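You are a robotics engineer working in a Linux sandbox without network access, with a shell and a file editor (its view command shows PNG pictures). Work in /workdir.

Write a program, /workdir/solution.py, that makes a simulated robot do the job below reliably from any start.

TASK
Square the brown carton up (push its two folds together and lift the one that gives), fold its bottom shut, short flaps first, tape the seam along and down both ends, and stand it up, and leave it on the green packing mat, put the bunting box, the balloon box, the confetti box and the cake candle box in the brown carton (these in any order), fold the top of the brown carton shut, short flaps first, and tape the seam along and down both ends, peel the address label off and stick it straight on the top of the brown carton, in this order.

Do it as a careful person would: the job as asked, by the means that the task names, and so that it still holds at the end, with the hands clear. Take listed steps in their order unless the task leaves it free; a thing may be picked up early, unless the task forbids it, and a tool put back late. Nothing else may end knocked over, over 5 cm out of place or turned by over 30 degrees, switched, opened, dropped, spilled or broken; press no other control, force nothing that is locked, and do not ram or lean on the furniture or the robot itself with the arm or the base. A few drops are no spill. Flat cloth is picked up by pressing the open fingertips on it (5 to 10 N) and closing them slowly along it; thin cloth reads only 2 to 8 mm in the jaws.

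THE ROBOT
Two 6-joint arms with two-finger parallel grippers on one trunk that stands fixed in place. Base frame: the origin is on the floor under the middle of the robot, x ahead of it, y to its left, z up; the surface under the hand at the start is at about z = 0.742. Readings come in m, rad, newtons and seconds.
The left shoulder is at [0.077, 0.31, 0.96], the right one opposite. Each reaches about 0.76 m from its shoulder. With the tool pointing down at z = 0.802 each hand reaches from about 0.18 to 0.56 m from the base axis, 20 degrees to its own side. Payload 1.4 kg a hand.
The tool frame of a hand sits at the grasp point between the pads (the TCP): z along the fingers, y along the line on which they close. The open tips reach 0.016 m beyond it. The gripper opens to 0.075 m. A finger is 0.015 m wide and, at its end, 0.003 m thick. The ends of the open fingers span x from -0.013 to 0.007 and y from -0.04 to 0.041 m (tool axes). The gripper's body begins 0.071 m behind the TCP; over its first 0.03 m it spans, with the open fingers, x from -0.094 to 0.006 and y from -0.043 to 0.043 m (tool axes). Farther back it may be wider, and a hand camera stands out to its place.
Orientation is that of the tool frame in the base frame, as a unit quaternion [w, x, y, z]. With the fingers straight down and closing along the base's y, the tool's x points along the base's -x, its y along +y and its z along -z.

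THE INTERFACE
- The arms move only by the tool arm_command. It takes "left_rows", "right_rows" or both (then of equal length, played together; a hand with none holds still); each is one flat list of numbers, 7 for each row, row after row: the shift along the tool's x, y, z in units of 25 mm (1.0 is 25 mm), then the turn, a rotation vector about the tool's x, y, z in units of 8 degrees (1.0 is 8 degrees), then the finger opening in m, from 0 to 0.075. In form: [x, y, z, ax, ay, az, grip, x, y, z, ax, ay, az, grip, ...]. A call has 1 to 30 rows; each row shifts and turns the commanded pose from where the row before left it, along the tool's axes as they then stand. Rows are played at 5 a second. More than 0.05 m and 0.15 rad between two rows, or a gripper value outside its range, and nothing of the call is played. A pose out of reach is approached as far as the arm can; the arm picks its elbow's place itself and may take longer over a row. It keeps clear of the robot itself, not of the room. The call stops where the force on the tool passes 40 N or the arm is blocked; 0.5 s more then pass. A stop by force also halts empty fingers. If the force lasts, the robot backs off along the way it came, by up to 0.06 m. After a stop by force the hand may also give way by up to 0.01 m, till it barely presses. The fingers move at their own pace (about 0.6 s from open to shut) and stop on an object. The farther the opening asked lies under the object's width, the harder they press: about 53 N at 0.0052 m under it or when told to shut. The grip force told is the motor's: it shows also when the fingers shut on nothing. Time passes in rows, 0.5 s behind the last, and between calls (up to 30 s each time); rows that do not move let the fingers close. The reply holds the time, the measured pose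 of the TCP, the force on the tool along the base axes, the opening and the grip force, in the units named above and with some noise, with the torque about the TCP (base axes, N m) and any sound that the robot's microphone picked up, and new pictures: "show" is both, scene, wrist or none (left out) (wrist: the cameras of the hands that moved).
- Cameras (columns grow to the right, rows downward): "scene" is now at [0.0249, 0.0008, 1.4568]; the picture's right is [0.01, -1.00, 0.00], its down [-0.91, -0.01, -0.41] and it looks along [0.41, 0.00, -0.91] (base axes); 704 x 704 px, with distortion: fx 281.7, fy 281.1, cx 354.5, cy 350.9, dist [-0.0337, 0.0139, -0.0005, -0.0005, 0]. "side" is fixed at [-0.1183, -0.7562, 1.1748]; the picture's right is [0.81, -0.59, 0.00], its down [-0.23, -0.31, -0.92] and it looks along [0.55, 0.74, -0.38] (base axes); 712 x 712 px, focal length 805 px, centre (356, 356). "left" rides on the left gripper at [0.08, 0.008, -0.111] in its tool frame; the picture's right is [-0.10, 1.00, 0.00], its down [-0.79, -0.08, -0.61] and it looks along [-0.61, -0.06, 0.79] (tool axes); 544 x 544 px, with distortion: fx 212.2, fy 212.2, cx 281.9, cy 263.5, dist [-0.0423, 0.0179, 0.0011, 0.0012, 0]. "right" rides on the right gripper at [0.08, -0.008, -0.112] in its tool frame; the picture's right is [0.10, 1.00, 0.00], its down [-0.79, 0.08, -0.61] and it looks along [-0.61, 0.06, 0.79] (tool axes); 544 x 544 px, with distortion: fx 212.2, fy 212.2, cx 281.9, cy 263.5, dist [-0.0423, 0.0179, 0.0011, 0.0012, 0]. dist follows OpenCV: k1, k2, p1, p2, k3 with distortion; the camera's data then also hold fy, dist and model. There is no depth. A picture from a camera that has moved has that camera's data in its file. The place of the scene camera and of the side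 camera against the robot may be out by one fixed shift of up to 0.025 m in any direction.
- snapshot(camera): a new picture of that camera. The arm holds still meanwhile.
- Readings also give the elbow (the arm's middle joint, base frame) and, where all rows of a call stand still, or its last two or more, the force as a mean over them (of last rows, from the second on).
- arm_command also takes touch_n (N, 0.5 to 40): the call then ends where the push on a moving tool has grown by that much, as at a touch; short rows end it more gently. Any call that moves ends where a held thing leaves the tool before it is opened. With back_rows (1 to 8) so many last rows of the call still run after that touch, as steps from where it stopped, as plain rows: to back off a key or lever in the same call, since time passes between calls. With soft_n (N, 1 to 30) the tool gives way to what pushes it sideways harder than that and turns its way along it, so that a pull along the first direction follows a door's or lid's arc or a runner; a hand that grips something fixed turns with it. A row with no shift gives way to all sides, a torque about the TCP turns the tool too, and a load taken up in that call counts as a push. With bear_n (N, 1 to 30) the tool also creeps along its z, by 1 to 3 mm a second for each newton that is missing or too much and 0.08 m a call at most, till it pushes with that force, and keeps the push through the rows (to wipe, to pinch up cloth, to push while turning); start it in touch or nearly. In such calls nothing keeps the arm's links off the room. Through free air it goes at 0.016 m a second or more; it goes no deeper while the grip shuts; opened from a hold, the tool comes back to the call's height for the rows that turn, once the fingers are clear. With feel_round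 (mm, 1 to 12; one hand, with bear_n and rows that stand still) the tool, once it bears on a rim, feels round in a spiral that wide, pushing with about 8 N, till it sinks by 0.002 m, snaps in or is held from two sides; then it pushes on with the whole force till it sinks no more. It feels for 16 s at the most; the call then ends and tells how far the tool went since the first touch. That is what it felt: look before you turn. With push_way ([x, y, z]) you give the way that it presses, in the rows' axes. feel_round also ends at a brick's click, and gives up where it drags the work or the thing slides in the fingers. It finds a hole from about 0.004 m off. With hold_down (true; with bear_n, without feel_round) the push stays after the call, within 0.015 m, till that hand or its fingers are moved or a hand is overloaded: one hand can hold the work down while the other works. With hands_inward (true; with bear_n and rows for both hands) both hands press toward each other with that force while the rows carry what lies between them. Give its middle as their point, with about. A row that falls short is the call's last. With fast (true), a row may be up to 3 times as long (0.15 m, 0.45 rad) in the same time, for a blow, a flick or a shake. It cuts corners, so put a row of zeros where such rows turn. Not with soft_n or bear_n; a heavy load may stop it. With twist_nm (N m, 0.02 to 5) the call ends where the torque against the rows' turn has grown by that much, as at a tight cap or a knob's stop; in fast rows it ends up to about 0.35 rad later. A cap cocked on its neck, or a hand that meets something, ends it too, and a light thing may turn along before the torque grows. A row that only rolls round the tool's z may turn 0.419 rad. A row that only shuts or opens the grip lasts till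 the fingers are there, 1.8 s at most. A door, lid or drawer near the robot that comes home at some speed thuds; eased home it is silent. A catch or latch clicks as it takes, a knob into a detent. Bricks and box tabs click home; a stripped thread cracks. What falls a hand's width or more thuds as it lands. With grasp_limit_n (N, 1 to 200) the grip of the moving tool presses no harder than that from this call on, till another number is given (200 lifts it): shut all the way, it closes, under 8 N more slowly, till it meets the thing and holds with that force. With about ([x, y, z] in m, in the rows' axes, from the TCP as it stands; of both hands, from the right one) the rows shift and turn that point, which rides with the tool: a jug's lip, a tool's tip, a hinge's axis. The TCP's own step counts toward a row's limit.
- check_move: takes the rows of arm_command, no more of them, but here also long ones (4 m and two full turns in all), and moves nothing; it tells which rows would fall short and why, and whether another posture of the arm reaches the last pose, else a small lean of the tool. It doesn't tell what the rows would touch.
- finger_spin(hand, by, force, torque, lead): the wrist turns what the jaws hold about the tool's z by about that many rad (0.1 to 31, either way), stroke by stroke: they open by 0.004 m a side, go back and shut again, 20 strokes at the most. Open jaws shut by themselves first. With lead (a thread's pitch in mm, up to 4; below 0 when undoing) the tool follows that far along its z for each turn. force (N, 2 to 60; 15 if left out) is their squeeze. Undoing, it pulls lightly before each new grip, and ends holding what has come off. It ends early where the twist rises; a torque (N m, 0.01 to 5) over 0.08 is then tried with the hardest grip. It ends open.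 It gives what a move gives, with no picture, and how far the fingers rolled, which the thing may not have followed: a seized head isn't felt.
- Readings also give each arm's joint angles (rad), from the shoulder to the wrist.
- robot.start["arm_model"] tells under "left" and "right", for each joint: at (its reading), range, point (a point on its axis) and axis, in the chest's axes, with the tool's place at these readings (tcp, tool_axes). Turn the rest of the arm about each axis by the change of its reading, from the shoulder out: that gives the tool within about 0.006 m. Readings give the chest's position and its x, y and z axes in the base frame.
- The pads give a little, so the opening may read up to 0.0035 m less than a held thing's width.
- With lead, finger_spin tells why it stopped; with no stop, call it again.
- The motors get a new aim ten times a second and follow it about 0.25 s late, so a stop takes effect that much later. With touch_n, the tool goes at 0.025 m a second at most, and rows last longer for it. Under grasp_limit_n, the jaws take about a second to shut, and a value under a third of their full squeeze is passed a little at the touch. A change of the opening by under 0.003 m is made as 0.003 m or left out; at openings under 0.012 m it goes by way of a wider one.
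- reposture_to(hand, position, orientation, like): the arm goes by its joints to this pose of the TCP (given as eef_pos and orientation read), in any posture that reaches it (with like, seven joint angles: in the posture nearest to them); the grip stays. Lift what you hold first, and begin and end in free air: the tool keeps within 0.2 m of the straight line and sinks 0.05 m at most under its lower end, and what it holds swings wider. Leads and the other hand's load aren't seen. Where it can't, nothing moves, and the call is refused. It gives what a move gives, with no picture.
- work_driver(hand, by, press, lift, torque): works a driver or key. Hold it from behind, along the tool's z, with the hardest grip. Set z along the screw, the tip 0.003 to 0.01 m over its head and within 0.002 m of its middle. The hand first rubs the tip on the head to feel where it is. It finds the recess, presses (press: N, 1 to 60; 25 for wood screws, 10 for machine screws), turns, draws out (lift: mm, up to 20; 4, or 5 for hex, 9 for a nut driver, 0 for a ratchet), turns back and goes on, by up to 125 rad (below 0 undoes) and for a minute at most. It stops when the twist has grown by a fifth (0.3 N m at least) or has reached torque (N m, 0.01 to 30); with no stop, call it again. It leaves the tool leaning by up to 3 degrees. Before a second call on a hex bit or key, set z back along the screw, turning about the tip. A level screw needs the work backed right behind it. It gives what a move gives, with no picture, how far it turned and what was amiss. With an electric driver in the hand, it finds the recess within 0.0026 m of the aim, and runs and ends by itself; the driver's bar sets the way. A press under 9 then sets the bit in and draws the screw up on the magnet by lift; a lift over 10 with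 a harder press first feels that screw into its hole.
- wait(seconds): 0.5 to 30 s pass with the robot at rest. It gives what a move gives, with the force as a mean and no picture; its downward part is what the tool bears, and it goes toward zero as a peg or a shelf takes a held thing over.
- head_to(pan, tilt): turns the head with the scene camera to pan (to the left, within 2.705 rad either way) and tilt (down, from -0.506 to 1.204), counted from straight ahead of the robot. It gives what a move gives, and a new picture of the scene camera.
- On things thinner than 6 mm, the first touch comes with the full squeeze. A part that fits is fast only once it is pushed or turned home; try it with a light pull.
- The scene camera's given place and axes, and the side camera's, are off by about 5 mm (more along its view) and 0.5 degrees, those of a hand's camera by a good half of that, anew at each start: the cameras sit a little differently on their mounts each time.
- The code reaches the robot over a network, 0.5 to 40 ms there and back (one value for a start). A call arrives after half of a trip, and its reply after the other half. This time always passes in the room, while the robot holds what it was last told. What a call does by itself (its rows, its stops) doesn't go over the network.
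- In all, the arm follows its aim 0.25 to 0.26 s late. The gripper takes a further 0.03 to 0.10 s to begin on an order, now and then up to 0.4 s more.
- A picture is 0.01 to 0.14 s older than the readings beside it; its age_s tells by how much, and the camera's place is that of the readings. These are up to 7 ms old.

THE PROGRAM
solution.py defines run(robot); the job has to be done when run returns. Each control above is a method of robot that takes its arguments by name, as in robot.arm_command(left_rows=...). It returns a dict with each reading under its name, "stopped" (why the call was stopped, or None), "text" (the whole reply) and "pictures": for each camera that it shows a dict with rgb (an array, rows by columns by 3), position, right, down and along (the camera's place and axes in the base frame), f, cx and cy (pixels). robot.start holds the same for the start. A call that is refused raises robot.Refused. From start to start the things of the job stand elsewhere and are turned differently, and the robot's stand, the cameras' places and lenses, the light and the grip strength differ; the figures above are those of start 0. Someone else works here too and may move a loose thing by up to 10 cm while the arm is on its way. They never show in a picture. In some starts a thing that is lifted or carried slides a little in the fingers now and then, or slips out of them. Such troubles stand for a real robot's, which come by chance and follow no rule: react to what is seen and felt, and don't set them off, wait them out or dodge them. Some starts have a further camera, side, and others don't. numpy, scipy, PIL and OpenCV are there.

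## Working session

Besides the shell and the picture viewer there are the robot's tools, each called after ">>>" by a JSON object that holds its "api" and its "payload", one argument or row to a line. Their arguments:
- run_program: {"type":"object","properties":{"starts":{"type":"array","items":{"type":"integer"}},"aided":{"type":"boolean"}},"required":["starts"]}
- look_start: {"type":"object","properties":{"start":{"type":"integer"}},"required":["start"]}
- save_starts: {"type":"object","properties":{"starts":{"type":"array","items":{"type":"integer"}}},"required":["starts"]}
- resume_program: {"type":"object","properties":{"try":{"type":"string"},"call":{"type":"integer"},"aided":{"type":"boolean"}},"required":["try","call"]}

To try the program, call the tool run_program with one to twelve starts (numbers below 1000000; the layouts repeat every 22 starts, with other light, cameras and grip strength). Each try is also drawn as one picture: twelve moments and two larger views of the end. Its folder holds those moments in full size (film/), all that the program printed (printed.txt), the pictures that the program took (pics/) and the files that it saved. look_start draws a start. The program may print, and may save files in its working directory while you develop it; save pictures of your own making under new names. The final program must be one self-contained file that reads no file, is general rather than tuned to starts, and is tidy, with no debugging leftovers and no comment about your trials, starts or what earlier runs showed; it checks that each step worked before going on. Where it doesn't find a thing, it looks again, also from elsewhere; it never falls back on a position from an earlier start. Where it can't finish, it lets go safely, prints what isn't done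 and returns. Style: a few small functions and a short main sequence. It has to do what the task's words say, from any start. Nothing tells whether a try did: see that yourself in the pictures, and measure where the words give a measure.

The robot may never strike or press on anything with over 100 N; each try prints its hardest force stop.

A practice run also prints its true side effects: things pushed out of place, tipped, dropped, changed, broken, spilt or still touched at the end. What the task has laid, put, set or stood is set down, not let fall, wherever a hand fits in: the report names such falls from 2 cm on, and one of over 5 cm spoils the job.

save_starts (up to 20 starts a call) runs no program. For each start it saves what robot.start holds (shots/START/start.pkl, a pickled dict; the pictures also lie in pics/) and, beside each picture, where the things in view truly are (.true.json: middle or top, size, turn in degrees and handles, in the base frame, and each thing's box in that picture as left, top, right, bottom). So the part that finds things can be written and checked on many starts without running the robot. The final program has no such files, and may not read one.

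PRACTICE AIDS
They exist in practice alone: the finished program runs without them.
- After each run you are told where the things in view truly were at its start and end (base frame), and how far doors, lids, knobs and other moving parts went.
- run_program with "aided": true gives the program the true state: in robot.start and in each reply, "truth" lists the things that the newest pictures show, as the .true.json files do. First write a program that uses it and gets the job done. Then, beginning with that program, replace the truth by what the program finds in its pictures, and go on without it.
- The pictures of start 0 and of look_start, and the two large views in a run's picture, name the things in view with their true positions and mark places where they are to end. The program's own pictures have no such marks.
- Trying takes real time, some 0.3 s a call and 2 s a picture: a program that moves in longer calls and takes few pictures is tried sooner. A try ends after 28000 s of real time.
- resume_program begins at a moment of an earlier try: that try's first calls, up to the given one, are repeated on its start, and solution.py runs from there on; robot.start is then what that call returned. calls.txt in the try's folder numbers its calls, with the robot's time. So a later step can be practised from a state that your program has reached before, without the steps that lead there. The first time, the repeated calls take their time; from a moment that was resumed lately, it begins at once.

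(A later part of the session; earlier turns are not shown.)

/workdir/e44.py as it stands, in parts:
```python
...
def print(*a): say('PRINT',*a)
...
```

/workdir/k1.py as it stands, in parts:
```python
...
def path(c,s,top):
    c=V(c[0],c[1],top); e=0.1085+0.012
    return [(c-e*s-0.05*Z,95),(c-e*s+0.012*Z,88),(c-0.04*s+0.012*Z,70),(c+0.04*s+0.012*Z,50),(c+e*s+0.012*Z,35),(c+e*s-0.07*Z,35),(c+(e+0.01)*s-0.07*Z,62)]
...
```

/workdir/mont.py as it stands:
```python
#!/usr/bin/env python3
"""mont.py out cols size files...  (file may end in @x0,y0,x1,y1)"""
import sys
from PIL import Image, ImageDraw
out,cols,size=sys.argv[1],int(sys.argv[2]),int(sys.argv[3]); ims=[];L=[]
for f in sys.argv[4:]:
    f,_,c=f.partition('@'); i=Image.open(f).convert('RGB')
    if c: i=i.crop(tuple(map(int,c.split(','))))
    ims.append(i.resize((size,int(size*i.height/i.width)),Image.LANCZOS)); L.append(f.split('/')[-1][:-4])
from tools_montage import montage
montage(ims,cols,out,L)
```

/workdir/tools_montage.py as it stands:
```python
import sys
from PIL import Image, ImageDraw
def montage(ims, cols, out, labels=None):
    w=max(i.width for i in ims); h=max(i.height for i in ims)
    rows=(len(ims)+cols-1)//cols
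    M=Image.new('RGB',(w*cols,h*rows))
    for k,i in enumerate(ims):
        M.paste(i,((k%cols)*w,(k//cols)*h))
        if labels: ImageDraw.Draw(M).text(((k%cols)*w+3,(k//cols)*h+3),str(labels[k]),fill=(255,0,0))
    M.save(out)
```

```bash
cd /workdir; cat src/j_gun.py; cat src/k_boxes.py
```

```text
# ---------------------------------------------------------------- the tape gun

ROLLER, HANDLE, GUN_CENTRE, GUN_WEIGHT = V(0.1415, -0.0505, 0), V(-0.045, -0.0175, -0.004), V(0.02, -0.005, 0), 3.9
ROLL, END, DEPTH = 0.012, LONG / 2 + BOARD, 0.055  # the roller's radius, the seam's half length, the tape's way down a wall
AIMS = (0.003, 0.01, -0.005)  # how far aside of the seam the first strip and any further ones are aimed
GUN = np.array([(f, -0.0175, 0, 0.019) for f in (-0.138, -0.11, -0.08, -0.05, -0.02)]
               + [(0.04 + 0.03 * np.cos(a), 0.008 + 0.03 * np.sin(a), 0, 0.029) for a in np.arange(8) * np.pi / 4]
               + [(f, l, z, 0.014) for f, l in ((0.1415, -0.0505), (0.115, -0.03)) for z in (-0.014, 0.014)])


def lying_gun(handle, yaw):
    R = rot(yaw * Z)
    return Gun(handle - R @ HANDLE, R)


def take_gun(rig, blocks, facing, then=()):
    """Grip the lying gun's handle from above, the fingers' slope toward its nose (0) or its end (180), fit to lay it then so."""
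    hand, gun = rig.right, rig.things["gun"]

    def ways(opening):
        for pitch in (90, 80, 70, 60, 50) if facing == 0 else (90,):
            R = lean(facing, pitch)
            poses = [(g.p + g.R @ (HANDLE - 0.025 * X * (facing == 0)), g.R @ R, opening) for g in (gun, *then)]
            yield [raised(poses[0], 0.06), *poses]

    around = all_but(rig, "gun") + blocks
    wide, narrow = (choose(hand, ways(opening), around, enough=0.015)[1:] for opening in (0.05, 0.036))
    path = wide if margin(hand, wide, around) > min(0.005, margin(hand, narrow, around) - 0.001) else narrow
    pick = (path[0][0] + reach_for(rig, hand, "gun", path[0], blocks), *path[0][1:])
    rig.move({hand: [raised(pick, 0.038), pick]}, speed=0.08, rest=1)
    if abs(rig.grip(hand, 0.0, grasp_limit_n=200) - 0.022) > 0.004:
        raise Failed("the fingers missed the gun's handle")
    p, R = V(*path[0][0][:2], hand.pose[0][2]), path[0][1]
    del rig.things["gun"]
    hand.hold(np.column_stack([(gun.p + GUN[:, :3] @ gun.R.T - p) @ R, GUN[:, 3]]),
              GUN_WEIGHT, (gun.p + gun.R @ GUN_CENTRE - p) @ R, path[0])
    return path, ((p - gun.p) @ gun.R, gun.R.T @ R)


def red_in_hand(rig):
    return View(Camera(rig.call("snapshot", camera="right")["pictures"]["right"])).coloured("red")


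def check_seat(rig, seat):
    """Make sure that the hand's camera still sees the gun's red parts where it saw them first."""
    now = red_in_hand(rig)
    say('   seat %.3f' % ((now & seat).sum() / max(1, (now | seat).sum())), seat.sum(), now.sum())  # DEV
    if (now & seat).sum() < 0.9 * (now | seat).sum():
        raise Failed("the gun has slid in the fingers")


def move_gun(rig, carton, goal):
    """Lay the gun like goal."""
    gun, hand, blocks = rig.things["gun"], rig.right, carton.blocks()
    start, end = gun.p + gun.R @ HANDLE, goal.p + goal.R @ HANDLE
    first, last = bearing(gun.R[:, 0]), bearing(goal.R[:, 0])
    path, _ = take_gun(rig, blocks, 0, [lying_gun(start + (end - start) * t, first + (last - first) * t) for t in np.linspace(0, 1, 7)[1:]])
    rig.move({hand: [raised(pose, 0.06)[:2] for pose in path]}, speed=0.08, turn=0.5)
    set_down(rig, hand, path[-1], blocks)
    rig.things["gun"] = goal
    return carton


def gun_pose(grip, roller, s, rise, force=0 * Z):
    """The hand's pose that presses the roller on a point with a force, the handle leading along s and raised by rise degrees."""
    nose, left = -s * np.cos(rise * DEG) - Z * np.sin(rise * DEG), Z * np.cos(rise * DEG) - s * np.sin(rise * DEG)
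    G = np.column_stack([nose, left, cross(nose, left)])
    p = roller + G @ (grip[0] - ROLLER)
    return p, G @ grip[1], 0.0, np.r_[force, cross(roller - p, force)]


def roller_of(hand):
    return hand.body(hand.pose)[-4:-2, :3].mean(0)


class Strip:
    """One run of the held gun over the carton, aimed so far aside of the seam; the left hand holds the carton meanwhile."""

    def __init__(self, rig, carton, aside):
        self.rig, self.carton, self.grip, self.sounds = rig, carton, None, []
        self.s, self.away, self.facing = carton.seam, cross(carton.seam, Z), rig.left.pose[1]
        self.top = carton.top + aside * self.away

    def hold(self, along, force, height=0.004):
        """The left hand's pose with one fingertip on each long flap."""
        return pushing(tips(self.carton.top + along * self.s + height * Z, self.facing, 0.034), -force * Z)

    def roll(self, along, height, rise, onward=0.0, down=0.0):
        """The right hand's pose that has the roller there, pressing onward and down."""
        return gun_pose(self.grip, self.top + along * self.s + height * Z, self.s, rise, onward * self.s - down * Z)

    def stretch(self, *legs, reached=-np.inf):
        """Go these legs, steer the roller back into its lane after each, and note what was heard."""
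        rig, right = self.rig, self.rig.right
        for leg in legs:
            rig.move(leg, speed=0.04)
            right.trim = right.trim - 0.8 * self.away * ((roller_of(right) - self.top) @ self.away)
        self.sounds.append(set(rig.heard))
        rig.heard.clear()
        if (roller_of(right) - self.top) @ self.s < reached - 0.018:
            raise Failed("the roller is stuck")

    def up_first_wall(self):
        rig, right, roll = self.rig, self.rig.right, self.roll
        rig.move({right: [roll(-END - ROLL, -DEPTH, 95), roll(-END - ROLL, -DEPTH, 95, 5.5)]}, speed=0.04, rest=2)
        wall = roller_of(right)
        rig.heard.clear()
        rig.move({right: [roll(-END - ROLL, 0, 90, 5.5), roll(-END - 0.008, 0.01, 88, 3)]}, speed=0.04)
        for height in (0.001, 0.004, 0.007, 0.01):
            rig.move({right: [roll(-END - 0.004, ROLL + height, 86, 1.5), roll(0.016 - END, ROLL + height, 83, 1)]}, speed=0.04)
            if (roller_of(right) - wall) @ self.s > 0.011:
                break
        else:
            raise Failed("the roller doesn't get over the edge")
        rig.heard.discard("snap")
        self.stretch({right: [roll(0.016 - END, ROLL, 83, 1, 3.5), roll(0.026 - END, ROLL, 80, 0.8, 5.5)]}, reached=0.026 - END)

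    def to_middle(self):
        """Roll on to the middle of the seam while the left hand gives way, and then take that hand off."""
        rig, (left, right), roll, hold = self.rig, self.rig.hands, self.roll, self.hold
        self.stretch({right: [roll(-0.065, ROLL, 75, 0, 7)]}, {right: [roll(-0.035, ROLL, 70, 0, 7)], left: [hold(0.055, 9)]},
                     {right: [roll(0, ROLL, 70, 0, 7)], left: [hold(0.095, 9)]}, reached=-0.005)
        rig.move({left: [hold(0.1, 0, 0.01), hold(0.2, 0)]}, speed=0.1)
        rig.travel(left, overhead(left), self.carton.blocks())

    def round_last_edge(self, rise):
        roll = self.roll
        return [roll(END - 0.012, ROLL, rise, 0, 6), roll(END, ROLL, rise, 0, 4.5), roll(END + 0.011, 0.007, rise, 0, 1.5),
                roll(END + ROLL + 0.002, -0.008, rise), *[roll(END + ROLL, -down, rise, -5.5) for down in (0.015, 0.035, DEPTH + 0.005)]]

    def down_last_wall(self):
        """Finish the seam, go down the last wall and tip the gun to cut; tells whether the strip seems whole.

        It does if it was heard to unwind on each stretch, didn't snap on the way, and the roller got far enough down."""
        rig, (left, right), roll, sounds = self.rig, self.rig.hands, self.roll, self.sounds
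        finish = choose(right, [self.round_last_edge(rise) for rise in (22, 27, 32)], list(rig.things.values()), enough=0.02)
        self.stretch({right: [roll(0.03, ROLL, 55, 0, 6.5)]}, {right: [roll(0.062, ROLL, 40, 0, 6.5)]}, {right: finish[:1]},
                     reached=END - 0.012)
        spots = [along * self.s - across * self.away for across in (0.055, 0.062) for along in (0, 0.03, -0.03)]
        release = hold_down(rig, self.carton, spots, finish + [right.command(pose) for pose in finish])
        self.stretch({right: finish[1:-2]})
        self.stretch({right: finish[-2:-1]})
        rig.move({right: finish[-1:]}, speed=0.04)
        whole = ("snap" not in set.union(*sounds) and all("rip" in heard for heard in sounds[:3] + [sounds[4] | rig.heard])
                 and (self.top - roller_of(right))[2] > DEPTH - 0.015)
        say('   strip', whole, sounds, rig.heard, 'last z %.0f' % ((roller_of(right) - self.top)[2] * 1000))  # DEV
        rig.move({right: [roll(END + ROLL + 0.02, -DEPTH, 27)]}, speed=0.04)
        rig.move({left: release}, speed=0.1)
        rig.travel(left, overhead(left), self.carton.blocks())
        rig.move({right: [roll(END + 0.045, -DEPTH - 0.005, 52), roll(END + 0.05, 0.07, 55), roll(0, 0.07, 65)]}, speed=0.1)
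        return whole


def tape(rig, carton, aside):
    """Roll one strip up the right wall, along the seam and down the left wall; the left hand starts on the two long flaps."""
    (left, right), blocks = rig.hands, carton.blocks()
    gun, strip = rig.things["gun"], Strip(rig, carton, aside)
    rig.move({left: [strip.hold(0.08, 9), strip.hold(0, 9), strip.hold(0, 20)]}, speed=0.06)
    lying, strip.grip = take_gun(rig, blocks, 180)
    seat = red_in_hand(rig)
    rig.move({right: [raised(lying[0], 0.1)[:2]]}, speed=0.1)
    ready = strip.roll(-END - 0.04, -DEPTH, 90)
    rig.travel(right, ready[:3], blocks)
    rig.settle({right: ready}, within=0.002)
    gun_log(rig, carton, aside)  # DEV
    check_seat(rig, seat)
    strip.up_first_wall()
    strip.to_middle()
    gun_log(rig, carton, aside)  # DEV
    rig.whole_strip = strip.down_last_wall()
    set_down(rig, right, lying[0], blocks)
    rig.things["gun"] = gun
    return carton


# ---------------------------------------------------------------- the boxes

def box_grip(box, pitch, along, opening):
    """The pose that has the box between the pads, along so far from its middle, the fingers pointing down toward its x."""
    return box.p + box.R @ V(along, 0, max(box.half[2] - 0.008, 0.019 - box.half[2])), box.R @ lean(0, pitch), opening


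def both_ways(box):
    return box, Block(box.p, box.R @ rot(np.pi * Z), box.half)


def filling(box):
    """Balls of no size all over the box."""
    return np.column_stack([box.points(np.array(list(product((-1, -0.5, 0, 0.5, 1), (-1, 0, 1), (-0.7, 1))))), np.zeros(30)])


def take_box(rig, hand, name, pose, blocks):
    """Grip the box in this pose and lift it."""
    reach_for(rig, hand, name, pose, blocks)
    rig.move({hand: [pose]}, speed=0.08, rest=1)
    rig.grip(hand, 0.0, grasp_limit_n=12)
    check_grip(hand, name)
    corners = rig.things.pop(name).points(np.array(list(product((-1, 0, 1), (-1, 1), (-1, 1)))))
    hand.hold(np.column_stack([(corners - pose[0]) @ pose[1], np.zeros(len(corners))]), 0.4, source=pose)
    rig.move({hand: [raised(pose, 0.06)[:2]]}, speed=0.1)
    check_grip(hand, name)


def check_grip(hand, name):
    """Make sure that the fingers hold the box by its width or, if it lay on its side, by its height."""
    if not (abs(hand.opening + 0.001 - BOXES[name][1:]) < (0.005, 0.003)).any():
        raise Failed(f"the {name} isn't in the fingers")


def lies_well(rig, hand, name, box, reserved, spare=0.0):
    """Whether a box that lies so is out of the reserved blocks, with room for the slanting grip that lays it in the carton."""
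    picks, around = [box_grip(side, 50, 0.015, OPEN) for side in both_ways(box)], all_but(rig, name) + reserved[1:]
    return (min(block.clearance(filling(box)) for block in reserved) > 0.004 + spare
            and any(margin(hand, [pick, raised(pick, 0.06)], around, floor=0.004) > 0.004 + spare for pick in picks))


def well_on_table(rig, box):
    P = filling(box)[:, :3] - rig.mat
    return P[:, 0].min() > -0.185 and abs(P[:, 1]).max() < 0.625


def picks_for(hand, box, around):
    """The grips that have room round the box, each as how it slants and where along, and as a pose."""
    for opening, along, pitch, side in product((OPEN, 2 * box.half[1] + 0.013), (0, 0.018, -0.018), (85, 65, 45), both_ways(box)):
        pick = box_grip(side, pitch, along, opening)
        if margin(hand, [pick, raised(pick, 0.06), (*pick[:2], 2 * box.half[1])], around, floor=0.003) > 0.003:
            yield (pitch, along), pick


def drag(rig, carton, hand, name):
    """Draw the box, with the fingertips on its top, to where there is more room round it."""
    box, around = rig.things[name], all_but(rig, name) + carton.blocks()

    def moved(step):
        return Block(box.p + step, box.R, box.half)

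    def room(step):
        return min(block.clearance(filling(moved(step))) for block in around)

    def way(step, along, R):
        press = tips(box.points(V(along, 0, 1)) + 0.001 * Z, R, 0.016)
        end = (press[0] + step, *press[1:])
        return [raised(press, 0.04), press, pushing(press, -6 * Z), pushing(end, 2.5 * unit(step) - 6 * Z), end, raised(end, 0.04)]

    steps = [length * level(heading * DEG) for length in (0.035, 0.055, 0.08) for heading in range(0, 360, 30)]
    steps = [step for step in steps if min(room(step * 0.3), room(step * 0.6), room(step) - 0.006) > min(room(0 * Z), 0.003) - 0.001
             and (well_on_table(rig, moved(step)) or step @ (rig.mat - box.p) > 0.015)]
    steps.sort(key=lambda step: 100 * np.linalg.norm(step) - len(list(picks_for(hand, moved(step), around))))
    path = choose(hand, (way(step, along, R) for step in steps[:8] for along in (0, 0.5, -0.5)
                         for R in leanings(hand, box.p, (70, 50, 35), (0, 40, -40, 80))), around, enough=0.004)
    say('   drag', (path[3][0] - path[1][0]) * 1000, '%.3f' % margin(hand, path, around))  # DEV
    reach_for(rig, hand, name, path[1], carton.blocks())
    rig.move({hand: path[1:]}, speed=0.04)
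    rig.things[name] = moved(path[3][0] - path[1][0])
    return carton


def set_aside(rig, carton, hand, name, reserved):
    """Move the box to the nearest spot where it lies well; where it can't be taken, drag it first."""
    box, around = rig.things[name], all_but(rig, name) + carton.blocks()

    def free(there, spare):
        return (well_on_table(rig, there) and min(block.clearance(filling(there)) for block in around) > 0.007 + 3.5 * spare
                and lies_well(rig, hand, name, there, reserved, spare))

    spots = [Block(V(x, hand.s * y, box.p[2]), rot(yaw * DEG * Z), box.half)
             for x in rig.mat[0] + np.arange(-0.15, 0.2, 0.02) for y in np.arange(0.25, 0.71, 0.025) for yaw in (0, 90, 45, -45)]
    spots.sort(key=lambda there: np.linalg.norm(there.p - box.p) - 0.9 * abs(there.p[1]))
    picks = list(picks_for(hand, box, around))
    if not picks or rig.troubled % 4 == 3:
        return drag(rig, carton, hand, name)
    picks = (picks[5 * rig.troubled % len(picks):] + picks)[:3]
    ways = ([pick, *[raised(box_grip(end, *grip, pick[2]), height) for height in (0.06, 0.002)]]
            for spare in (0.008, 0.004, 0.0015) for there in spots if free(there, spare)
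            for grip, pick in picks for end in both_ways(there))
    pick, _, place = choose(hand, ways, around, enough=0.003)
    take_box(rig, hand, name, pick, carton.blocks())
    set_down(rig, hand, place, carton.blocks())
    return carton


def stowing(hand, carton, box, row):
    """Ways to lay a box flat in the carton's half that is farther from the hand, in the far row (1) or the near one (-1)."""
    onward, away = -hand.s * carton.seam, cross(carton.seam, Z)
    middle = carton.middle + onward * (LONG / 2 - 0.009 - box.half[0]) - (TALL / 2 - 1.5 * BOARD - box.half[2]) * Z
    places = ((0.038, 15), (0.034, 12), (0.03, 8)) if row > 0 else ((0.027, 6), (0.023, 0))
    for (across, tilt), pitch, grip in product(places, (50, 45, 55, 40), (0.064, 0.056, 0.072)):
        there = Block(middle + row * across * away + box.half[1] * np.sin(tilt * DEG) * Z,
                      rot(row * tilt * DEG * -carton.seam) @ rot(bearing(onward) * Z), box.half)
        along = min(grip - (middle - carton.middle) @ onward, box.half[0] - 0.012)
        pose = box_grip(there, pitch, along, 2 * box.half[1] + 0.006)
        yield there, (pitch, along), [(pose[0] + height * Z - row * away * inward, *pose[1:])
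                                      for height, inward in ((0.195, across), (0.14, across), (0.09, 0.7 * across), (0.045, 0.005), (0, 0))]


def lower(rig, carton, hand, name, path, shove):
    """Take the held box down along the path into the carton; with shove, it pushes the box beside it to the far wall on its way."""
    rig.travel(hand, (*path[0][:2], 0.0), carton.blocks())
    rig.settle({hand: path[0][:2]}, within=0.002)
    confirm(rig, carton)
    down, away = [pose[:2] for pose in path[1:]], cross(carton.seam, Z)
    if shove:
        low = raised(down[-1], 2 * list(rig.stowed.values())[-1].half[2] - 0.008)
        down[-1:-1] = [low, (low[0] + away * ((carton.middle - low[0]) @ away - 0.004), low[1]), low]
    rig.move({hand: down[:2]}, speed=0.08)
    for nearer, within in ((0, 0.01), (0.006, 0.01), (0.011, 0.045)):
        rig.move({hand: [(p - nearer * away, R) for p, R in down[2:]]}, speed=0.08, rest=1)
        check_grip(hand, name)
        if hand.pose[0][2] < down[-1][0][2] + within:
            return
    raise Failed(f"the {name} doesn't go down")


def count_in(rig, carton, name, box):
    """Note that this box lies so in the carton."""
    rig.things.pop(name, None)
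    middle = V(*box.p[:2], MAT_TOP + 2 * BOARD + box.half[2])
    rig.stowed[name] = Block((middle - carton.p) @ carton.R, carton.R.T @ box.R, box.half - 0.004 * Y)


def stow(rig, carton, hand, name, row):
    """Put one box in the carton, in the far row (1) or the near one (-1)."""
    box, blocks = rig.things[name], carton.blocks()
    around = all_but(rig, name) + blocks
    inside = blocks + [Block(carton.spot(*block.p), carton.R @ block.R, block.half) for block in rig.stowed.values()]
    offers = []
    for there, grip, path in stowing(hand, carton, box, row):
        room = margin(hand, path, blocks if rig.troubled > 1 else inside, floor=-0.005)
        for side in both_ways(box):
            pick = box_grip(side, *grip, OPEN)
            offers.append((min(room + 0.005, margin(hand, [pick, raised(pick, 0.06)], around)), pick, there, path))
    room, pick, there, path = max(offers, key=lambda offer: offer[0])
    say('   stow', name, '%.3f' % room, why(hand, path, inside), '|', why(hand, [pick, raised(pick, 0.06)], around))  # DEV
    if room < -0.003:
        raise Failed(f"there is no room to put the {name} in")
    take_box(rig, hand, name, pick, blocks)
    try:
        lower(rig, carton, hand, name, path, row < 0)
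    except Failed:
        if "left the tool" in rig.reply["text"] or hand.opening < 0.012:
            rig.things[name] = Block(V(*hand.pose[0][:2], box.p[2]), box.R, box.half)
        raise
    hand.hold()
    count_in(rig, carton, name, Block(there.p + 0.008 * (row > 0) * cross(carton.seam, Z), rot(bearing(carton.seam) * Z), box.half))
    rig.grip(hand, path[-1][2])
    rig.move({hand: path[-2::-1]}, speed=0.1)
    return carton
```

```bash
cd /workdir && sed -n 1,200p src/f_see.py; for s in 59 63 66 69 70; do ls runs/104_start$s/film | tr '\n' ' '; echo; done
```

```text
# ---------------------------------------------------------------- fitting models to a picture

HUES = {"carton": (15, 41, 0.2), "red": (345, 372, 0.42), "bunting box": (315, 350, 0.14), "cake candle box": (200, 240, 0.25),
        "balloon box": (85, 142, 0.18), "confetti box": (43, 62, 0.35), "mat": (146, 178, 0.22)}
EDGES = np.array([a + (b - a) * np.linspace(0, 1, 13)[:, None]
                  for a, b in product(CORNERS, CORNERS) if (b - a).sum() == abs(b - a).sum() == 2])


class View:
    """What a picture shows of colours and edges, but for the parts that the given balls hide."""

    def __init__(self, cam, hiding=()):
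        self.cam, hidden = cam, np.zeros(cam.image.shape[:2], np.uint8)
        self.hue, self.strength, self.light = cv2.split(cv2.cvtColor(cv2.GaussianBlur(cam.image, (0, 0), 0.6), cv2.COLOR_RGB2HSV))
        for *p, radius in hiding:
            depth = (p - cam.p) @ cam.R[:, 2]
            if depth > 0.15:
                cv2.circle(hidden, cam.pixel(p).astype(int).tolist(), int(cam.f[0] * (radius + 0.012) / depth * 1.2), 1, -1)
        self.dark = (self.light < 0.53) & (self.strength < np.where(abs(self.hue - 235) < 45, 0.38, 0.15))
        self.bare = hidden == 0
        shade = np.log(cv2.GaussianBlur(cam.image, (0, 0), 0.7) + 0.1)
        steep = np.hypot(cv2.Sobel(shade, -1, 1, 0), cv2.Sobel(shade, -1, 0, 1)).mean(2) / 8
        self.shade = shade.mean(2)
        self.edges = (steep / (steep + 0.08) - 0.2).astype(np.float32) * self.bare

    def coloured(self, name):
        if name == "dark":
            return self.dark & self.bare
        low, high, least = HUES[name]
        return ((self.hue - low) % 360 < high - low) & (self.strength > least) & ~self.dark & self.bare

    def patch(self, name, zone):
        """The convex outline, filled, of the largest patch of this colour within the zone, or None."""
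        mask = self.coloured(name) & zone
        count, parts = cv2.connectedComponents(cv2.morphologyEx(mask.astype(np.uint8), cv2.MORPH_CLOSE, np.ones((5, 5))))
        sizes = np.bincount(parts[mask], minlength=count + 1)
        if sizes.max() < 40:
            return None
        outline = cv2.convexHull(cv2.findNonZero((parts == sizes.argmax()).astype(np.uint8)))
        return cv2.fillConvexPoly(np.zeros(mask.shape, np.uint8), outline, 1) > 0

    def votes(self, mask, unknown=False):
        return (np.where(mask, 1, -1) * (self.bare & ~(unknown & ~mask))).astype(np.float32)

    def cover(self, votes, solids):
        """The sum of the votes under the outlines of these convex solids."""
        outlines = [cv2.convexHull((self.cam.pixel(points) * 16).clip(-1e5, 1e5).astype(np.int32)) for points in solids]
        every = np.vstack(outlines)[:, 0] // 16
        (left, top), (right, bottom) = np.maximum(every.min(0) - 1, 0), every.max(0).clip(0) + 3
        votes = votes[top:bottom, left:right]
        canvas = np.zeros(votes.shape, np.uint8)
        for outline in outlines if votes.size else ():
            cv2.fillConvexPoly(canvas, outline - np.int32([left, top]) * 16, 255, cv2.LINE_AA, 4)
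        return float((canvas * votes).sum()) / 255

    def agreement(self, mask, solids):
        """The share that the mask and the outlines of these solids have in common, dark parts left aside."""
        votes = self.votes(mask, self.dark)
        return self.cover(np.maximum(votes, 0), solids) / max(1, (votes > 0).sum() - self.cover(np.minimum(votes, 0), solids))

    def along_edges(self, blocks):
        """How well the edges of these blocks, as far as they don't hide each other, lie on the picture's edges."""
        P = np.concatenate([block.points(EDGES[block.half[abs(EDGES[:, 0] - EDGES[:, 1]).argmax(1)] > 0.005]) for block in blocks])
        uv, rays = self.cam.pixel(P), ((P[:, 1:] + P[:, :-1]) / 2 - self.cam.p).reshape(-1, 3)
        seen = np.ones(len(rays), bool)
        for block in blocks:
            d, eye = block.R.T @ rays.T + 1e-9, ((self.cam.p - block.p) @ block.R)[:, None]
            middle, half = -eye / d, block.half[:, None] / abs(d)
            enter = (middle - half).max(0)
            seen &= (enter > (middle + half).min(0)) | (enter > 0.999)
        values = np.nan_to_num(sample(self.edges, (uv[:, 1:] + uv[:, :-1]) / 2)) * np.linalg.norm(np.diff(uv, axis=1), axis=2)
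        return float(values.ravel() @ seen)

    def fluting(self, flap):
        """How much the picture flickers along the flap's free edge, where the card's flutes show."""
        shades = sample(self.shade, self.cam.pixel(flap.points(Y + np.linspace(-0.9, 0.9, int(flap.half[0] / 0.002))[:, None] * X)))
        steps = np.nan_to_num(abs(np.diff(shades)))
        return float((steps / (steps + 0.08)).sum())

    def match(self, votes, blocks, weight=4):
        return self.cover(votes, [block.points(CORNERS) for block in blocks]) + weight * self.along_edges(blocks)


def search(score, spread, rounds=24, count=40):
    """The numbers, within some spreads of zero, that score best: each round draws new ones round the last round's best."""
    chance, mean, cov = np.random.default_rng(0), np.zeros(len(spread)), np.diag(np.square(spread))
    for _ in range(rounds):
        tries = np.vstack([mean, chance.multivariate_normal(mean, cov, count)])
        best = tries[np.argsort([-score(x) for x in tries])[:count // 5]]
        mean, cov = best.mean(0), 0.6 * cov + 0.4 * (best - mean).T @ (best - mean) / len(best)
    return mean


def best_place(view, mask, height, score, yaws):
    """The point at this height and the axes that score best, starting from the middle of the mask."""
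    p = view.cam.on_level(np.argwhere(mask).mean(0)[::-1], height)
    yaw = max(yaws * DEG, key=lambda yaw: score(p, rot(yaw * Z)))
    x = search(lambda x: score(p + (x[0], x[1], 0), rot((yaw + x[2]) * Z)), (0.008, 0.008, 0.12), 16, 30)
    return p + (x[0], x[1], 0), rot((yaw + x[2]) * Z)


# ---------------------------------------------------------------- finding the things

BOXES = {"cake candle box": V(0.085, 0.045, 0.022), "bunting box": V(0.1, 0.052, 0.03),
         "balloon box": V(0.08, 0.05, 0.036), "confetti box": V(0.07, 0.05, 0.035)}
FEEDER, LABEL, GUN_SIZE = V(0.118, 0.12, 0.075), V(0.114, 0.076), V(0.307, 0.125, 0.058)
BOARD_LEAN = 28 * DEG
RING = np.array([(np.cos(a), np.sin(a), z) for a in np.arange(20) * np.pi / 10 for z in (-1, 1)])
GUN_PARTS = (CORNERS * (0.0624, 0.009, 0.013) + (-0.088, -0.0146, 0.0046), RING * (0.034, 0.034, 0) + (0.0363, 0.0106, 0.0264),
             RING * (0.0536, 0.0536, 0.024) + (0.0363, 0.0106, 0.0033))


class Gun(Block):
    """The tape gun on its side: x from the handle to the nose, y toward the roll."""

    def __init__(self, p, R):
        super().__init__(p, R, GUN_SIZE / 2)
        self.parts = [Block(p + R @ V(-0.088, -0.0175, 0), R, (0.066, 0.02, 0.022)),
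                      Block(p + R @ V(0.036, 0.01, 0), R, (0.054, 0.054, 0.029)),
                      Block(p + R @ V(0.11, -0.035, 0), R, (0.045, 0.028, 0.029))]

    def clearance(self, balls):
        return min(part.clearance(balls) for part in self.parts)


def table_zone(cam, mat, low=(-0.22, -0.66), high=(0.42, 0.66)):
    """The pixels that show this part of the table."""
    rows, columns = cam.image.shape[:2]
    rays = cam.ray(np.stack(np.meshgrid(np.arange(2.0, columns, 4), np.arange(2.0, rows, 4)), -1))
    P = (cam.p + rays * (mat[2] - cam.p[2]) / np.minimum(rays[..., 2:], -1e-3) - mat)[..., :2]
    return cv2.resize(((P > low) & (P < high)).all(2).astype(np.uint8), (columns, rows), interpolation=cv2.INTER_NEAREST) > 0


def find_mat(cam):
    """The middle of the mat's top, going by the camera's given place, or None."""
    mask = View(cam).coloured("mat") & table_zone(cam, V(0.5, 0, TABLE_TOP), (-0.3, -0.45), (0.35, 0.45))
    P = cam.on_level(np.argwhere(cv2.erode(mask.astype(np.uint8), np.ones((2, 2))))[:, ::-1] - 0.5, MAT_TOP) if mask.sum() > 800 else []
    return np.percentile(P, (0.5, 99.5), axis=0).mean(0) if len(P) > 300 else None


def find_block(view, colour, size, zone, yaws=np.arange(-90, 90, 15), more=lambda block: []):
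    """The block of this size and colour that lies on the table, or None; more gives further blocks that show their edges with it."""
    mask = view.patch(colour, zone)
    if mask is None:
        return None
    votes = view.votes(mask, view.dark)

    def score(p, R):
        block = Block(p, R, size / 2)
        return view.cover(votes, [block.points(CORNERS)]) + 4 * view.along_edges([block, *more(block)])

    block = Block(*best_place(view, mask, TABLE_TOP + size[2] / 2, score, yaws), size / 2)
    return block if view.agreement(mask, [block.points(CORNERS)]) > 0.5 else None


def label_on(feeder):
    return Block(feeder.points(V(-0.44, 0, 1.01)), feeder.R, V(*LABEL / 2, 0.0002))


class Feeder(Block):
    """The label feeder: its x runs along the label, from the end that stands out."""

    def clearance(self, balls):
        return min(super().clearance(balls), label_on(self).clearance(balls) - 0.005)


def find_feeder(view, zone):
    block = find_block(view, "dark", FEEDER, zone, np.arange(-180, 180, 4), lambda feeder: [label_on(feeder)])
    return block and Feeder(block.p, block.R, block.half)


def reds_in(view, zone):
    return cv2.morphologyEx((view.coloured("red") & zone).astype(np.uint8), cv2.MORPH_OPEN, np.ones((3, 3))) > 0


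def find_gun(view, zone):
    """The gun as it lies on its side, found by its red handle and hub and its roll of tape, or None."""
    red, origin = reds_in(view, zone), V(-0.03, -0.003, 0.012)
    if red.sum() < 100:
        return None
    reds, wholes = view.votes(view.coloured("red"), view.dark), view.votes(view.coloured("red") | view.coloured("carton"), view.dark)

    def score(p, R):
        handle, hub, roll = [p + (points - origin) @ R.T for points in GUN_PARTS]
        return view.cover(reds, [handle, hub]) + view.cover(wholes, [handle, roll])

    p, R = best_place(view, red, TABLE_TOP + GUN_SIZE[2] / 2 + origin[2], score, np.arange(-180, 180, 12))
    return Gun(p - R @ origin, R) if score(p, R) > 1.5 * red.sum() else None


def find_board(view, mat):
    """The board that leans behind the mat, placed by its brown drawings; without them, the room where it could be."""
    brown = view.coloured("carton") & (view.strength > 0.27)
    _, parts, stats, _ = cv2.connectedComponentsWithStats(brown.astype(np.uint8))
    by_gun = cv2.dilate(view.coloured("red").astype(np.uint8), np.ones((5, 5))) > 0
    elsewhere = np.unique(parts[by_gun | ~table_zone(view.cam, mat, (0.165, -0.42), (1.2, 0.5))])
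    pixels = np.argwhere(~np.isin(parts, elsewhere) & (stats[parts, cv2.CC_STAT_AREA] > 30))[:, ::-1] * 1.0
    R, foot, width = rot(BOARD_LEAN * Y), mat + V(0.175, 0, 0), 0.26
00_0s.png 01_186s.png 02_488s.png 03_779s.png 04_938s.png 05_1120s.png 06_1351s.png 07_1378s.png 08_1389s.png 09_1400s.png 10_1411s.png 11_1420s.png 
00_0s.png 01_680s.png 02_706s.png 03_726s.png 04_733s.png 05_744s.png 06_751s.png 07_756s.png 08_759s.png 09_765s.png 10_769s.png 11_771s.png 
00_0s.png 01_722s.png 02_752s.png 03_759s.png 04_771s.png 05_781s.png 06_788s.png 07_793s.png 08_802s.png 09_803s.png 10_807s.png 11_807s.png 
00_0s.png 01_48s.png 02_80s.png 03_121s.png 04_162s.png 05_235s.png 06_304s.png 07_409s.png 08_457s.png 09_476s.png 10_499s.png 11_507s.png 
00_0s.png 01_136s.png 02_275s.png 03_480s.png 04_596s.png 05_736s.png 06_798s.png 07_911s.png 08_1018s.png 09_1148s.png 10_1205s.png 11_1210s.png 
```

```bash
cd /workdir && for s in 59 63 66 69 70; do ls runs/104_start$s/pics | grep scene.png | tail -45 | tr '\n' ' ' | sed 's/_scene.png//g'; echo; done; f() { ls runs/104_start$1/pics/*_scene.png | tail -${2:-1} | head -1; }; ./mont.py /tmp/m.png 3 640 $(f 59)@170,170,600,450 $(f 63 5)@170,170,600,450 $(f 66 5)@170,170,600,450 $(f 70)@170,170,600,450 $(f 69 6)@120,130,550,410  $(f 69 8)@120,130,550,410
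```

```text
378 386 388 395 397 410 423 439 451 457 469 475 485 491 501 507 509 516 518 536 538 556 558 573 581 600 601 602 603 604 605 606 607 608 609 610 611 612 613 614 615 616 617 618 619 
429 430 431 432 433 434 435 436 437 438 439 440 441 442 443 444 445 446 447 448 449 450 451 452 453 454 455 456 457 458 459 460 461 462 463 464 465 466 467 468 469 470 471 472 473 
461 462 463 464 465 466 467 468 469 470 471 472 473 474 475 476 477 478 479 480 481 482 483 484 485 486 487 488 489 490 491 492 493 494 495 496 497 498 499 500 501 502 503 504 505 
000 002 032 051 070 075 088 091 099 113 129 131 139 151 163 175 187 199 211 230 231 232 233 234 235 236 237 238 239 240 
206 214 216 234 236 243 245 264 266 273 275 293 295 315 317 324 326 344 346 353 355 371 373 380 382 389 391 398 400 407 415 443 458 466 494 495 496 502 517 525 554 555 556 557 558 
```

View /tmp/m.png

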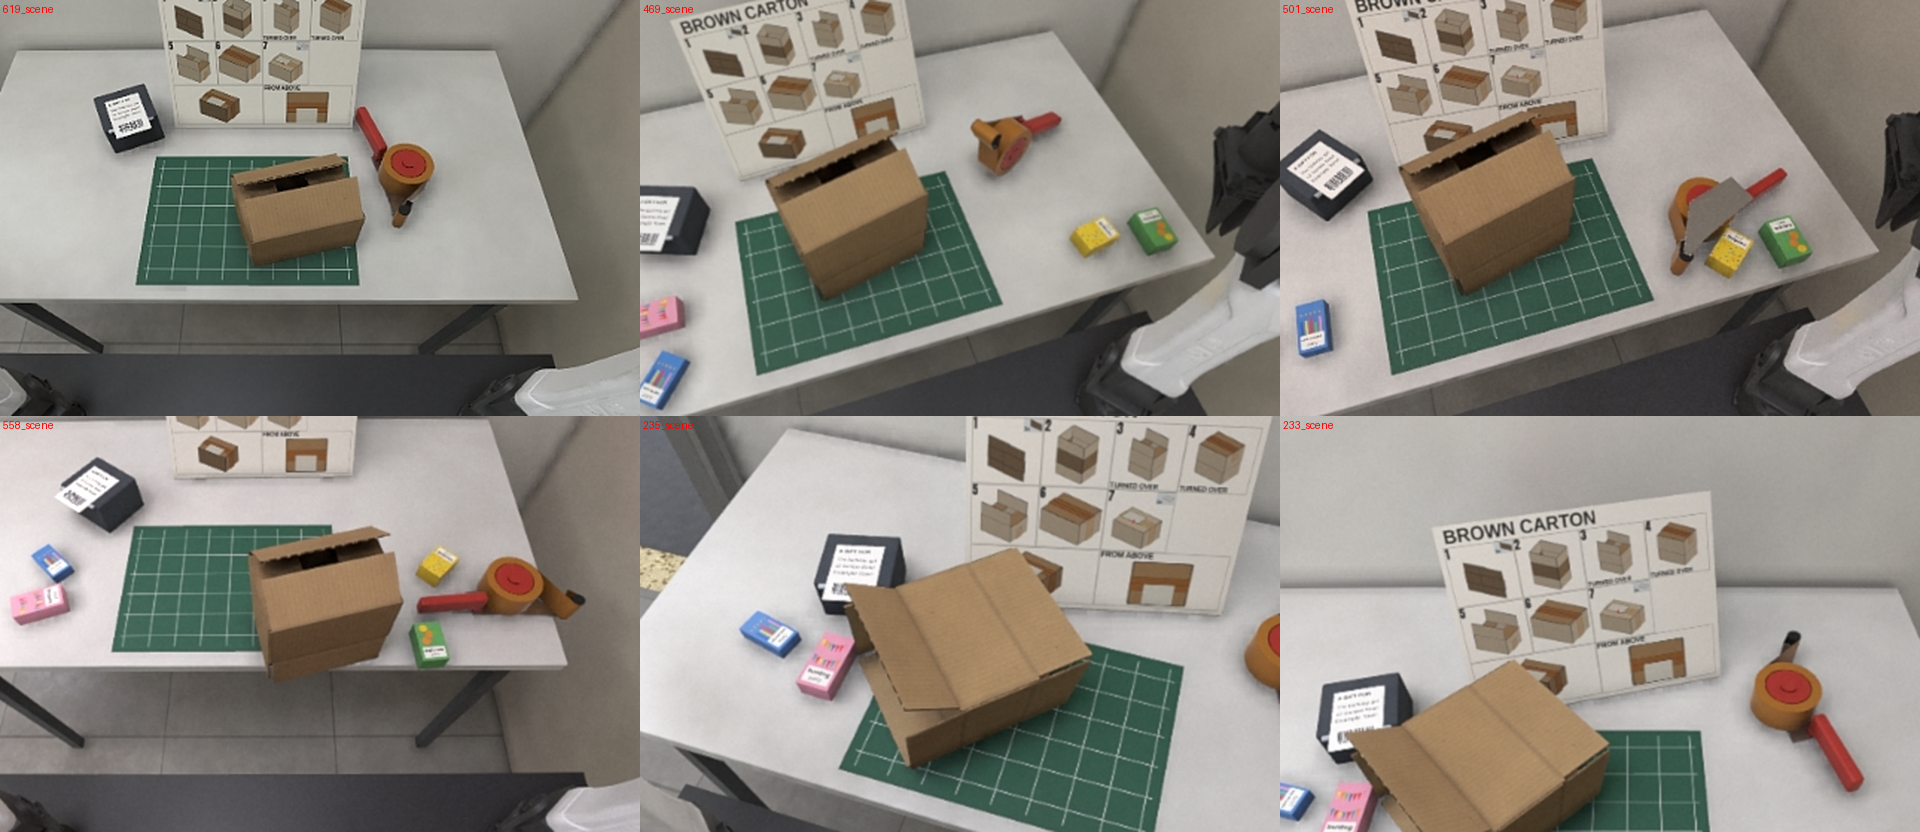

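```bash
cd /workdir && for s in 63 66 59 70 69; do echo "== $s"; python3 - $s <<'E'
import sys,glob,os
s=sys.argv[1]; L=[l.split() for l in open(f'runs/104_start{s}/calls.txt') if l[0].isdigit()]
pics=sorted(glob.glob(f'runs/104_start{s}/pics/*.png')); pics=[os.path.basename(p)[:-4] for p in pics if not os.path.basename(p).startswith('000')]
out=[];k=0
for l in L:
    if l[3] in('snapshot','head_to'): out.append('%s[%s]'%(l[0],pics[k].replace('_scene','S').replace('_right','R').replace('_left','L'))); k+=1
    else: out.append('%s:%s%s'%(l[0],round(float(l[1])),'' if l[3]=='arm_command' else l[3][:3]))
a,b={'63':(285,330),'66':(255,352),'59':(470,566),'70':(255,345),'69':(75,135)}[s]
print(' '.join(out[a:b]))
E
done; cat runs/104_start63/calls.txt | tail -3; ls runs/104_start63/pics | grep right.png | tr '\n' ' '
```

```text
== 63
286[319S] 287[320S] 288[321S] 289[322S] 290[323S] 291[324S] 292[325S] 293[326S] 294[327S] 295[328S] 296[329S] 297[330S] 298[331S] 299[332S] 300[333S] 301[334S] 302[335S] 303[336S] 304[337S] 305[338S] 306[339S] 307[340S] 308[341S] 309[342S] 310[343S] 311[344S] 312[345S] 313[346S] 314[347S] 315[348S] 316[349S] 317[350S] 318[351S] 319[352S] 320[353S] 321[354S] 322[355S] 323[356S] 324[357S] 325[358S] 326[359S] 327[360S] 328[361S] 329[362S] 330[363S]
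== 66
256:571 257:573 258:578 259:578rep 260:582 261:583rep 262[296S] 263[297S] 264[298S] 265[299S] 266[300S] 267[301S] 268[302S] 269[303S] 270[304S] 271[305S] 272[306S] 273[307S] 274[308S] 275[309S] 276[310S] 277[311S] 278[312S] 279[313S] 280[314S] 281[315S] 282[316S] 283[317S] 284[318S] 285[319S] 286[320S] 287[321S] 288[322S] 289[323S] 290[324S] 291[325S] 292[326S] 293[327S] 294[328S] 295[329S] 296[330S] 297[331S] 298[332S] 299[333S] 300[334S] 301[335S] 302[336S] 303[337S] 304[338S] 305[339S] 306[340S] 307[341S] 308[342S] 309[343S] 310[344S] 311[345S] 312[346S] 313[347S] 314[348S] 315[349S] 316[350S] 317[351S] 318[352S] 319[353S] 320[354S] 321[355S] 322[356S] 323[357S] 324[358S] 325[359S] 326[360S] 327[361S] 328[362S] 329[363S] 330[364S] 331[365S] 332[366S] 333[367S] 334[368S] 335[369S] 336[370S] 337[371S] 338[372S] 339[373S] 340[374S] 341[375S] 342[376S] 343[377S] 344[378S] 345[379S] 346[380S] 347[381S] 348[382S] 349[383S] 350[384S] 351[385S] 352[386S]
== 59
471:1107 472[509S] 473:1108 474:1110 475:1112 476:1114 477:1115 478:1120 479[516S] 480:1148 481[518S] 482:1150 483:1152 484:1156 485:1158 486:1158 487:1162 488:1164 489:1165 490:1166 491:1167 492:1170 493:1172 494:1173 495:1174 496:1176 497:1180 498:1184 499[536S] 500:1206 501[538S] 502:1208 503:1210 504:1214 505:1214 506:1217 507:1218 508:1219 509:1220 510:1221 511:1223 512:1224 513:1225 514:1230 515:1232 516:1234 517:1238 518:1241 519[556S] 520:1249 521[558S] 522:1251 523:1253 524:1257 525:1258 526:1259 527:1261 528:1268 529:1268 530:1270 531:1272 532:1273 533:1274 534:1278 535:1283 536[573S] 537:1291 538:1294 539:1299 540:1304 541:1308 542:1310 543:1313 544[581S] 545:1319 546:1324 547:1324 548[585R] 549:1326 550:1327 551[588R] 552:1329 553:1334 554:1336 555:1337 556:1339 557:1340 558:1342 559:1346 560:1347rep 561:1351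 562:1351rep 563[600S] 564[601S] 565[602S] 566[603S]
== 70
256:588 257:592 258:596 259[293S] 260:605 261[295S] 262:606 263:609 264:612 265:613 266:614 267:617 268:618 269:619 270:620 271:621 272:623 273:624 274:625 275:630 276:632 277:634 278:638 279:641 280[315S] 281:650 282[317S] 283:652 284:654 285:656 286:657 287:658 288:663 289[324S] 290:672 291[326S] 292:673 293:676 294:679 295:680 296:681 297:683 298:684 299:686 300:687 301:688 302:690 303:691 304:695 305:698 306:699 307:704 308:707 309[344S] 310:715 311[346S] 312:716 313:718 314:720 315:721 316:722 317:727 318[353S] 319:736 320[355S] 321:737 322:739 323:743 324:744 325:745 326:746 327:747 328:749 329:755 330:756 331:758 332:759 333:761 334:766 335:770 336[371S] 337:778 338[373S] 339:780 340:781 341:783 342:784 343:785 344:790 345[380S]
== 69
76:141 77:142 78:144 79:150 80[099S] 81:157 82:162 83:164 84:165 85:166 86:172 87:176 88:178 89:184 90:187 91[113S] 92:195 93:200 94:202 95:203 96:204 97:205 98:206 99:212 100:216 101:218 102:224 103:227 104[129S] 105:235 106[131S] 107:236 108:239 109:242 110:243 111:244 112:249 113[139S] 114:256 115:262 116:263 117:264 118:266 119:267 120:268 121:273 122:274rep 123:277 124[151S] 125:284 126:290 127:290 128:292 129:293 130:294 131:296 132:300 133:301rep 134:304 135[163S]
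438 770.8 s head_to
439 770.9 s snapshot
440 771.3 s snapshot
000_right.png 018_right.png 020_right.png 022_right.png 025_right.png 027_right.png 030_right.png 037_right.png 140_right.png 259_right.png 262_right.png 
```

```bash
cd /workdir && grep -h -B3 -A1 "left the tool" runs/09*/log.txt runs/103*/log.txt | grep -E "stop:|trouble" | cut -c1-220 | head -50; echo; grep -h "seat" runs/099*/log.txt runs/103*/log.txt | awk '{printf "%s ",$2}'; echo; grep -c "slid" runs/09[0-9]*/log.txt runs/103*/log.txt | grep -v ':0'; grep -h "short" runs/09*/log.txt runs/103*/log.txt | cut -c1-260 | head -20
```

```text
   [59] stop: stopped in row 3 (right hand): the held thing left the tool; the commanded pose is now the measured one
   [334] stop: stopped in row 22 (right hand): the held thing left the tool; the commanded pose is now the measured one
   [433] stop: stopped in row 5 (right hand): the held thing left the tool; the commanded pose is now the measured one
   [144] stop: stopped in row 19 (right hand): the held thing left the tool; the commanded pose is now the measured one
   [278] stop: stopped in row 1 (right hand): the held thing left the tool; the commanded pose is now the measured one
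   [285] stop: stopped in row 3 (right hand): the held thing left the tool; the commanded pose is now the measured one
   [65] stop: stopped in row 3 (right hand): the held thing left the tool; the commanded pose is now the measured one
   [529] stop: stopped in row 1 (right hand): the held thing left the tool; the commanded pose is now the measured one
   [742] stop: stopped in row 17 (right hand): the held thing left the tool; the commanded pose is now the measured one
   [759] stop: stopped in row 2 (right hand): the held thing left the tool; the commanded pose is now the measured one

0.952 0.948 0.963 0.949 0.964 0.948 0.960 0.949 0.948 0.956 0.963 0.965 0.959 0.962 0.959 0.965 0.952 0.964 0.951 0.957 0.961 0.958 0.954 0.957 0.954 0.950 0.955 0.947 0.955 0.944 0.943 0.954 0.953 
runs/090_start22/log.txt:3
runs/090_start24/log.txt:4
runs/090_start25/log.txt:1
runs/090_start26/log.txt:4
runs/090_start27/log.txt:2
runs/090_start28/log.txt:2
runs/090_start29/log.txt:3
runs/090_start40/log.txt:3
runs/090_start41/log.txt:2
runs/090_start42/log.txt:2
runs/090_start43/log.txt:2
runs/099_start30/log.txt:1
runs/099_start31/log.txt:3
runs/099_start32/log.txt:3
runs/099_start33/log.txt:1
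runs/099_start35/log.txt:3
runs/099_start36/log.txt:3
runs/099_start37/log.txt:2
runs/099_start45/log.txt:2
runs/103_start22/log.txt:2
runs/103_start36/log.txt:1
runs/103_start37/log.txt:1
runs/103_start39/log.txt:1
runs/103_start41/log.txt:1
runs/103_start42/log.txt:1
runs/103_start45/log.txt:2
runs/103_start46/log.txt:1
runs/103_start47/log.txt:1
runs/103_start50/log.txt:3
runs/103_start56/log.txt:1
   [145] text: left hand out of reach, approached as far as the arm can: row 1 (row 1: the arm can't take that pose from this posture; short by 0.0 m and 0.052 rad)
   [175] text: left hand out of reach, approached as far as the arm can: row 1 (row 1: the arm can't take that pose from this posture; short by 0.0 m and 0.052 rad)
   [374] text: left hand out of reach, approached as far as the arm can: row 2 (row 2: the arm would meet the other arm; short by 0.008 m and 0.0 rad)
PRINT a move fell short: looking again
!! trouble a move fell short ['<lambda>', 'close', 'seal', 'g', 'tape', 'hold_down', 'move', 'move', 'play', 'play']
   [378] text: right hand out of reach, approached as far as the arm can: row 5 (row 5: the arm would meet the other arm; short by 0.01 m and 0.0 rad)
   [279] text: left hand out of reach, approached as far as the arm can: row 4 (row 4: the arm would meet the other arm; short by 0.009 m and 0.0 rad)
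PRINT a move fell short: looking again
!! trouble a move fell short ['<lambda>', 'close', 'seal', 'g', 'tape', 'hold_down', 'move', 'move', 'play', 'play']
   [283] text: right hand out of reach, approached as far as the arm can: row 3 (row 3: the arm would meet the other arm; short by 0.01 m and 0.0 rad)
   [250] text: left hand out of reach, approached as far as the arm can: row 4 (row 4: the arm would meet the other arm; short by 0.006 m and 0.0 rad)
PRINT a move fell short: looking again
!! trouble a move fell short ['<lambda>', 'close', 'seal', 'g', 'tape', 'hold_down', 'move', 'move', 'play', 'play']
   [254] text: right hand out of reach, approached as far as the arm can: row 3 (row 3: the arm would meet the other arm; short by 0.01 m and 0.0 rad)
   [318] text: right hand out of reach, approached as far as the arm can: row 4 (row 4: the arm would meet the other arm; short by 0.006 m and 0.035 rad)
PRINT a move fell short: looking again
!! trouble a move fell short ['<lambda>', 'close', 'seal', 'g', 'tape', 'stretch', 'move', 'move', 'play', 'play']
   [324] text: right hand out of reach, approached as far as the arm can: row 1 (row 1: the arm would meet the other arm; short by 0.012 m and 0.0 rad)
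   [311] text: left hand out of reach, approached as far as the arm can: row 11 (row 11: the arm would meet the other arm; short by 0.008 m and 0.035 rad)
PRINT a move fell short: looking again
```

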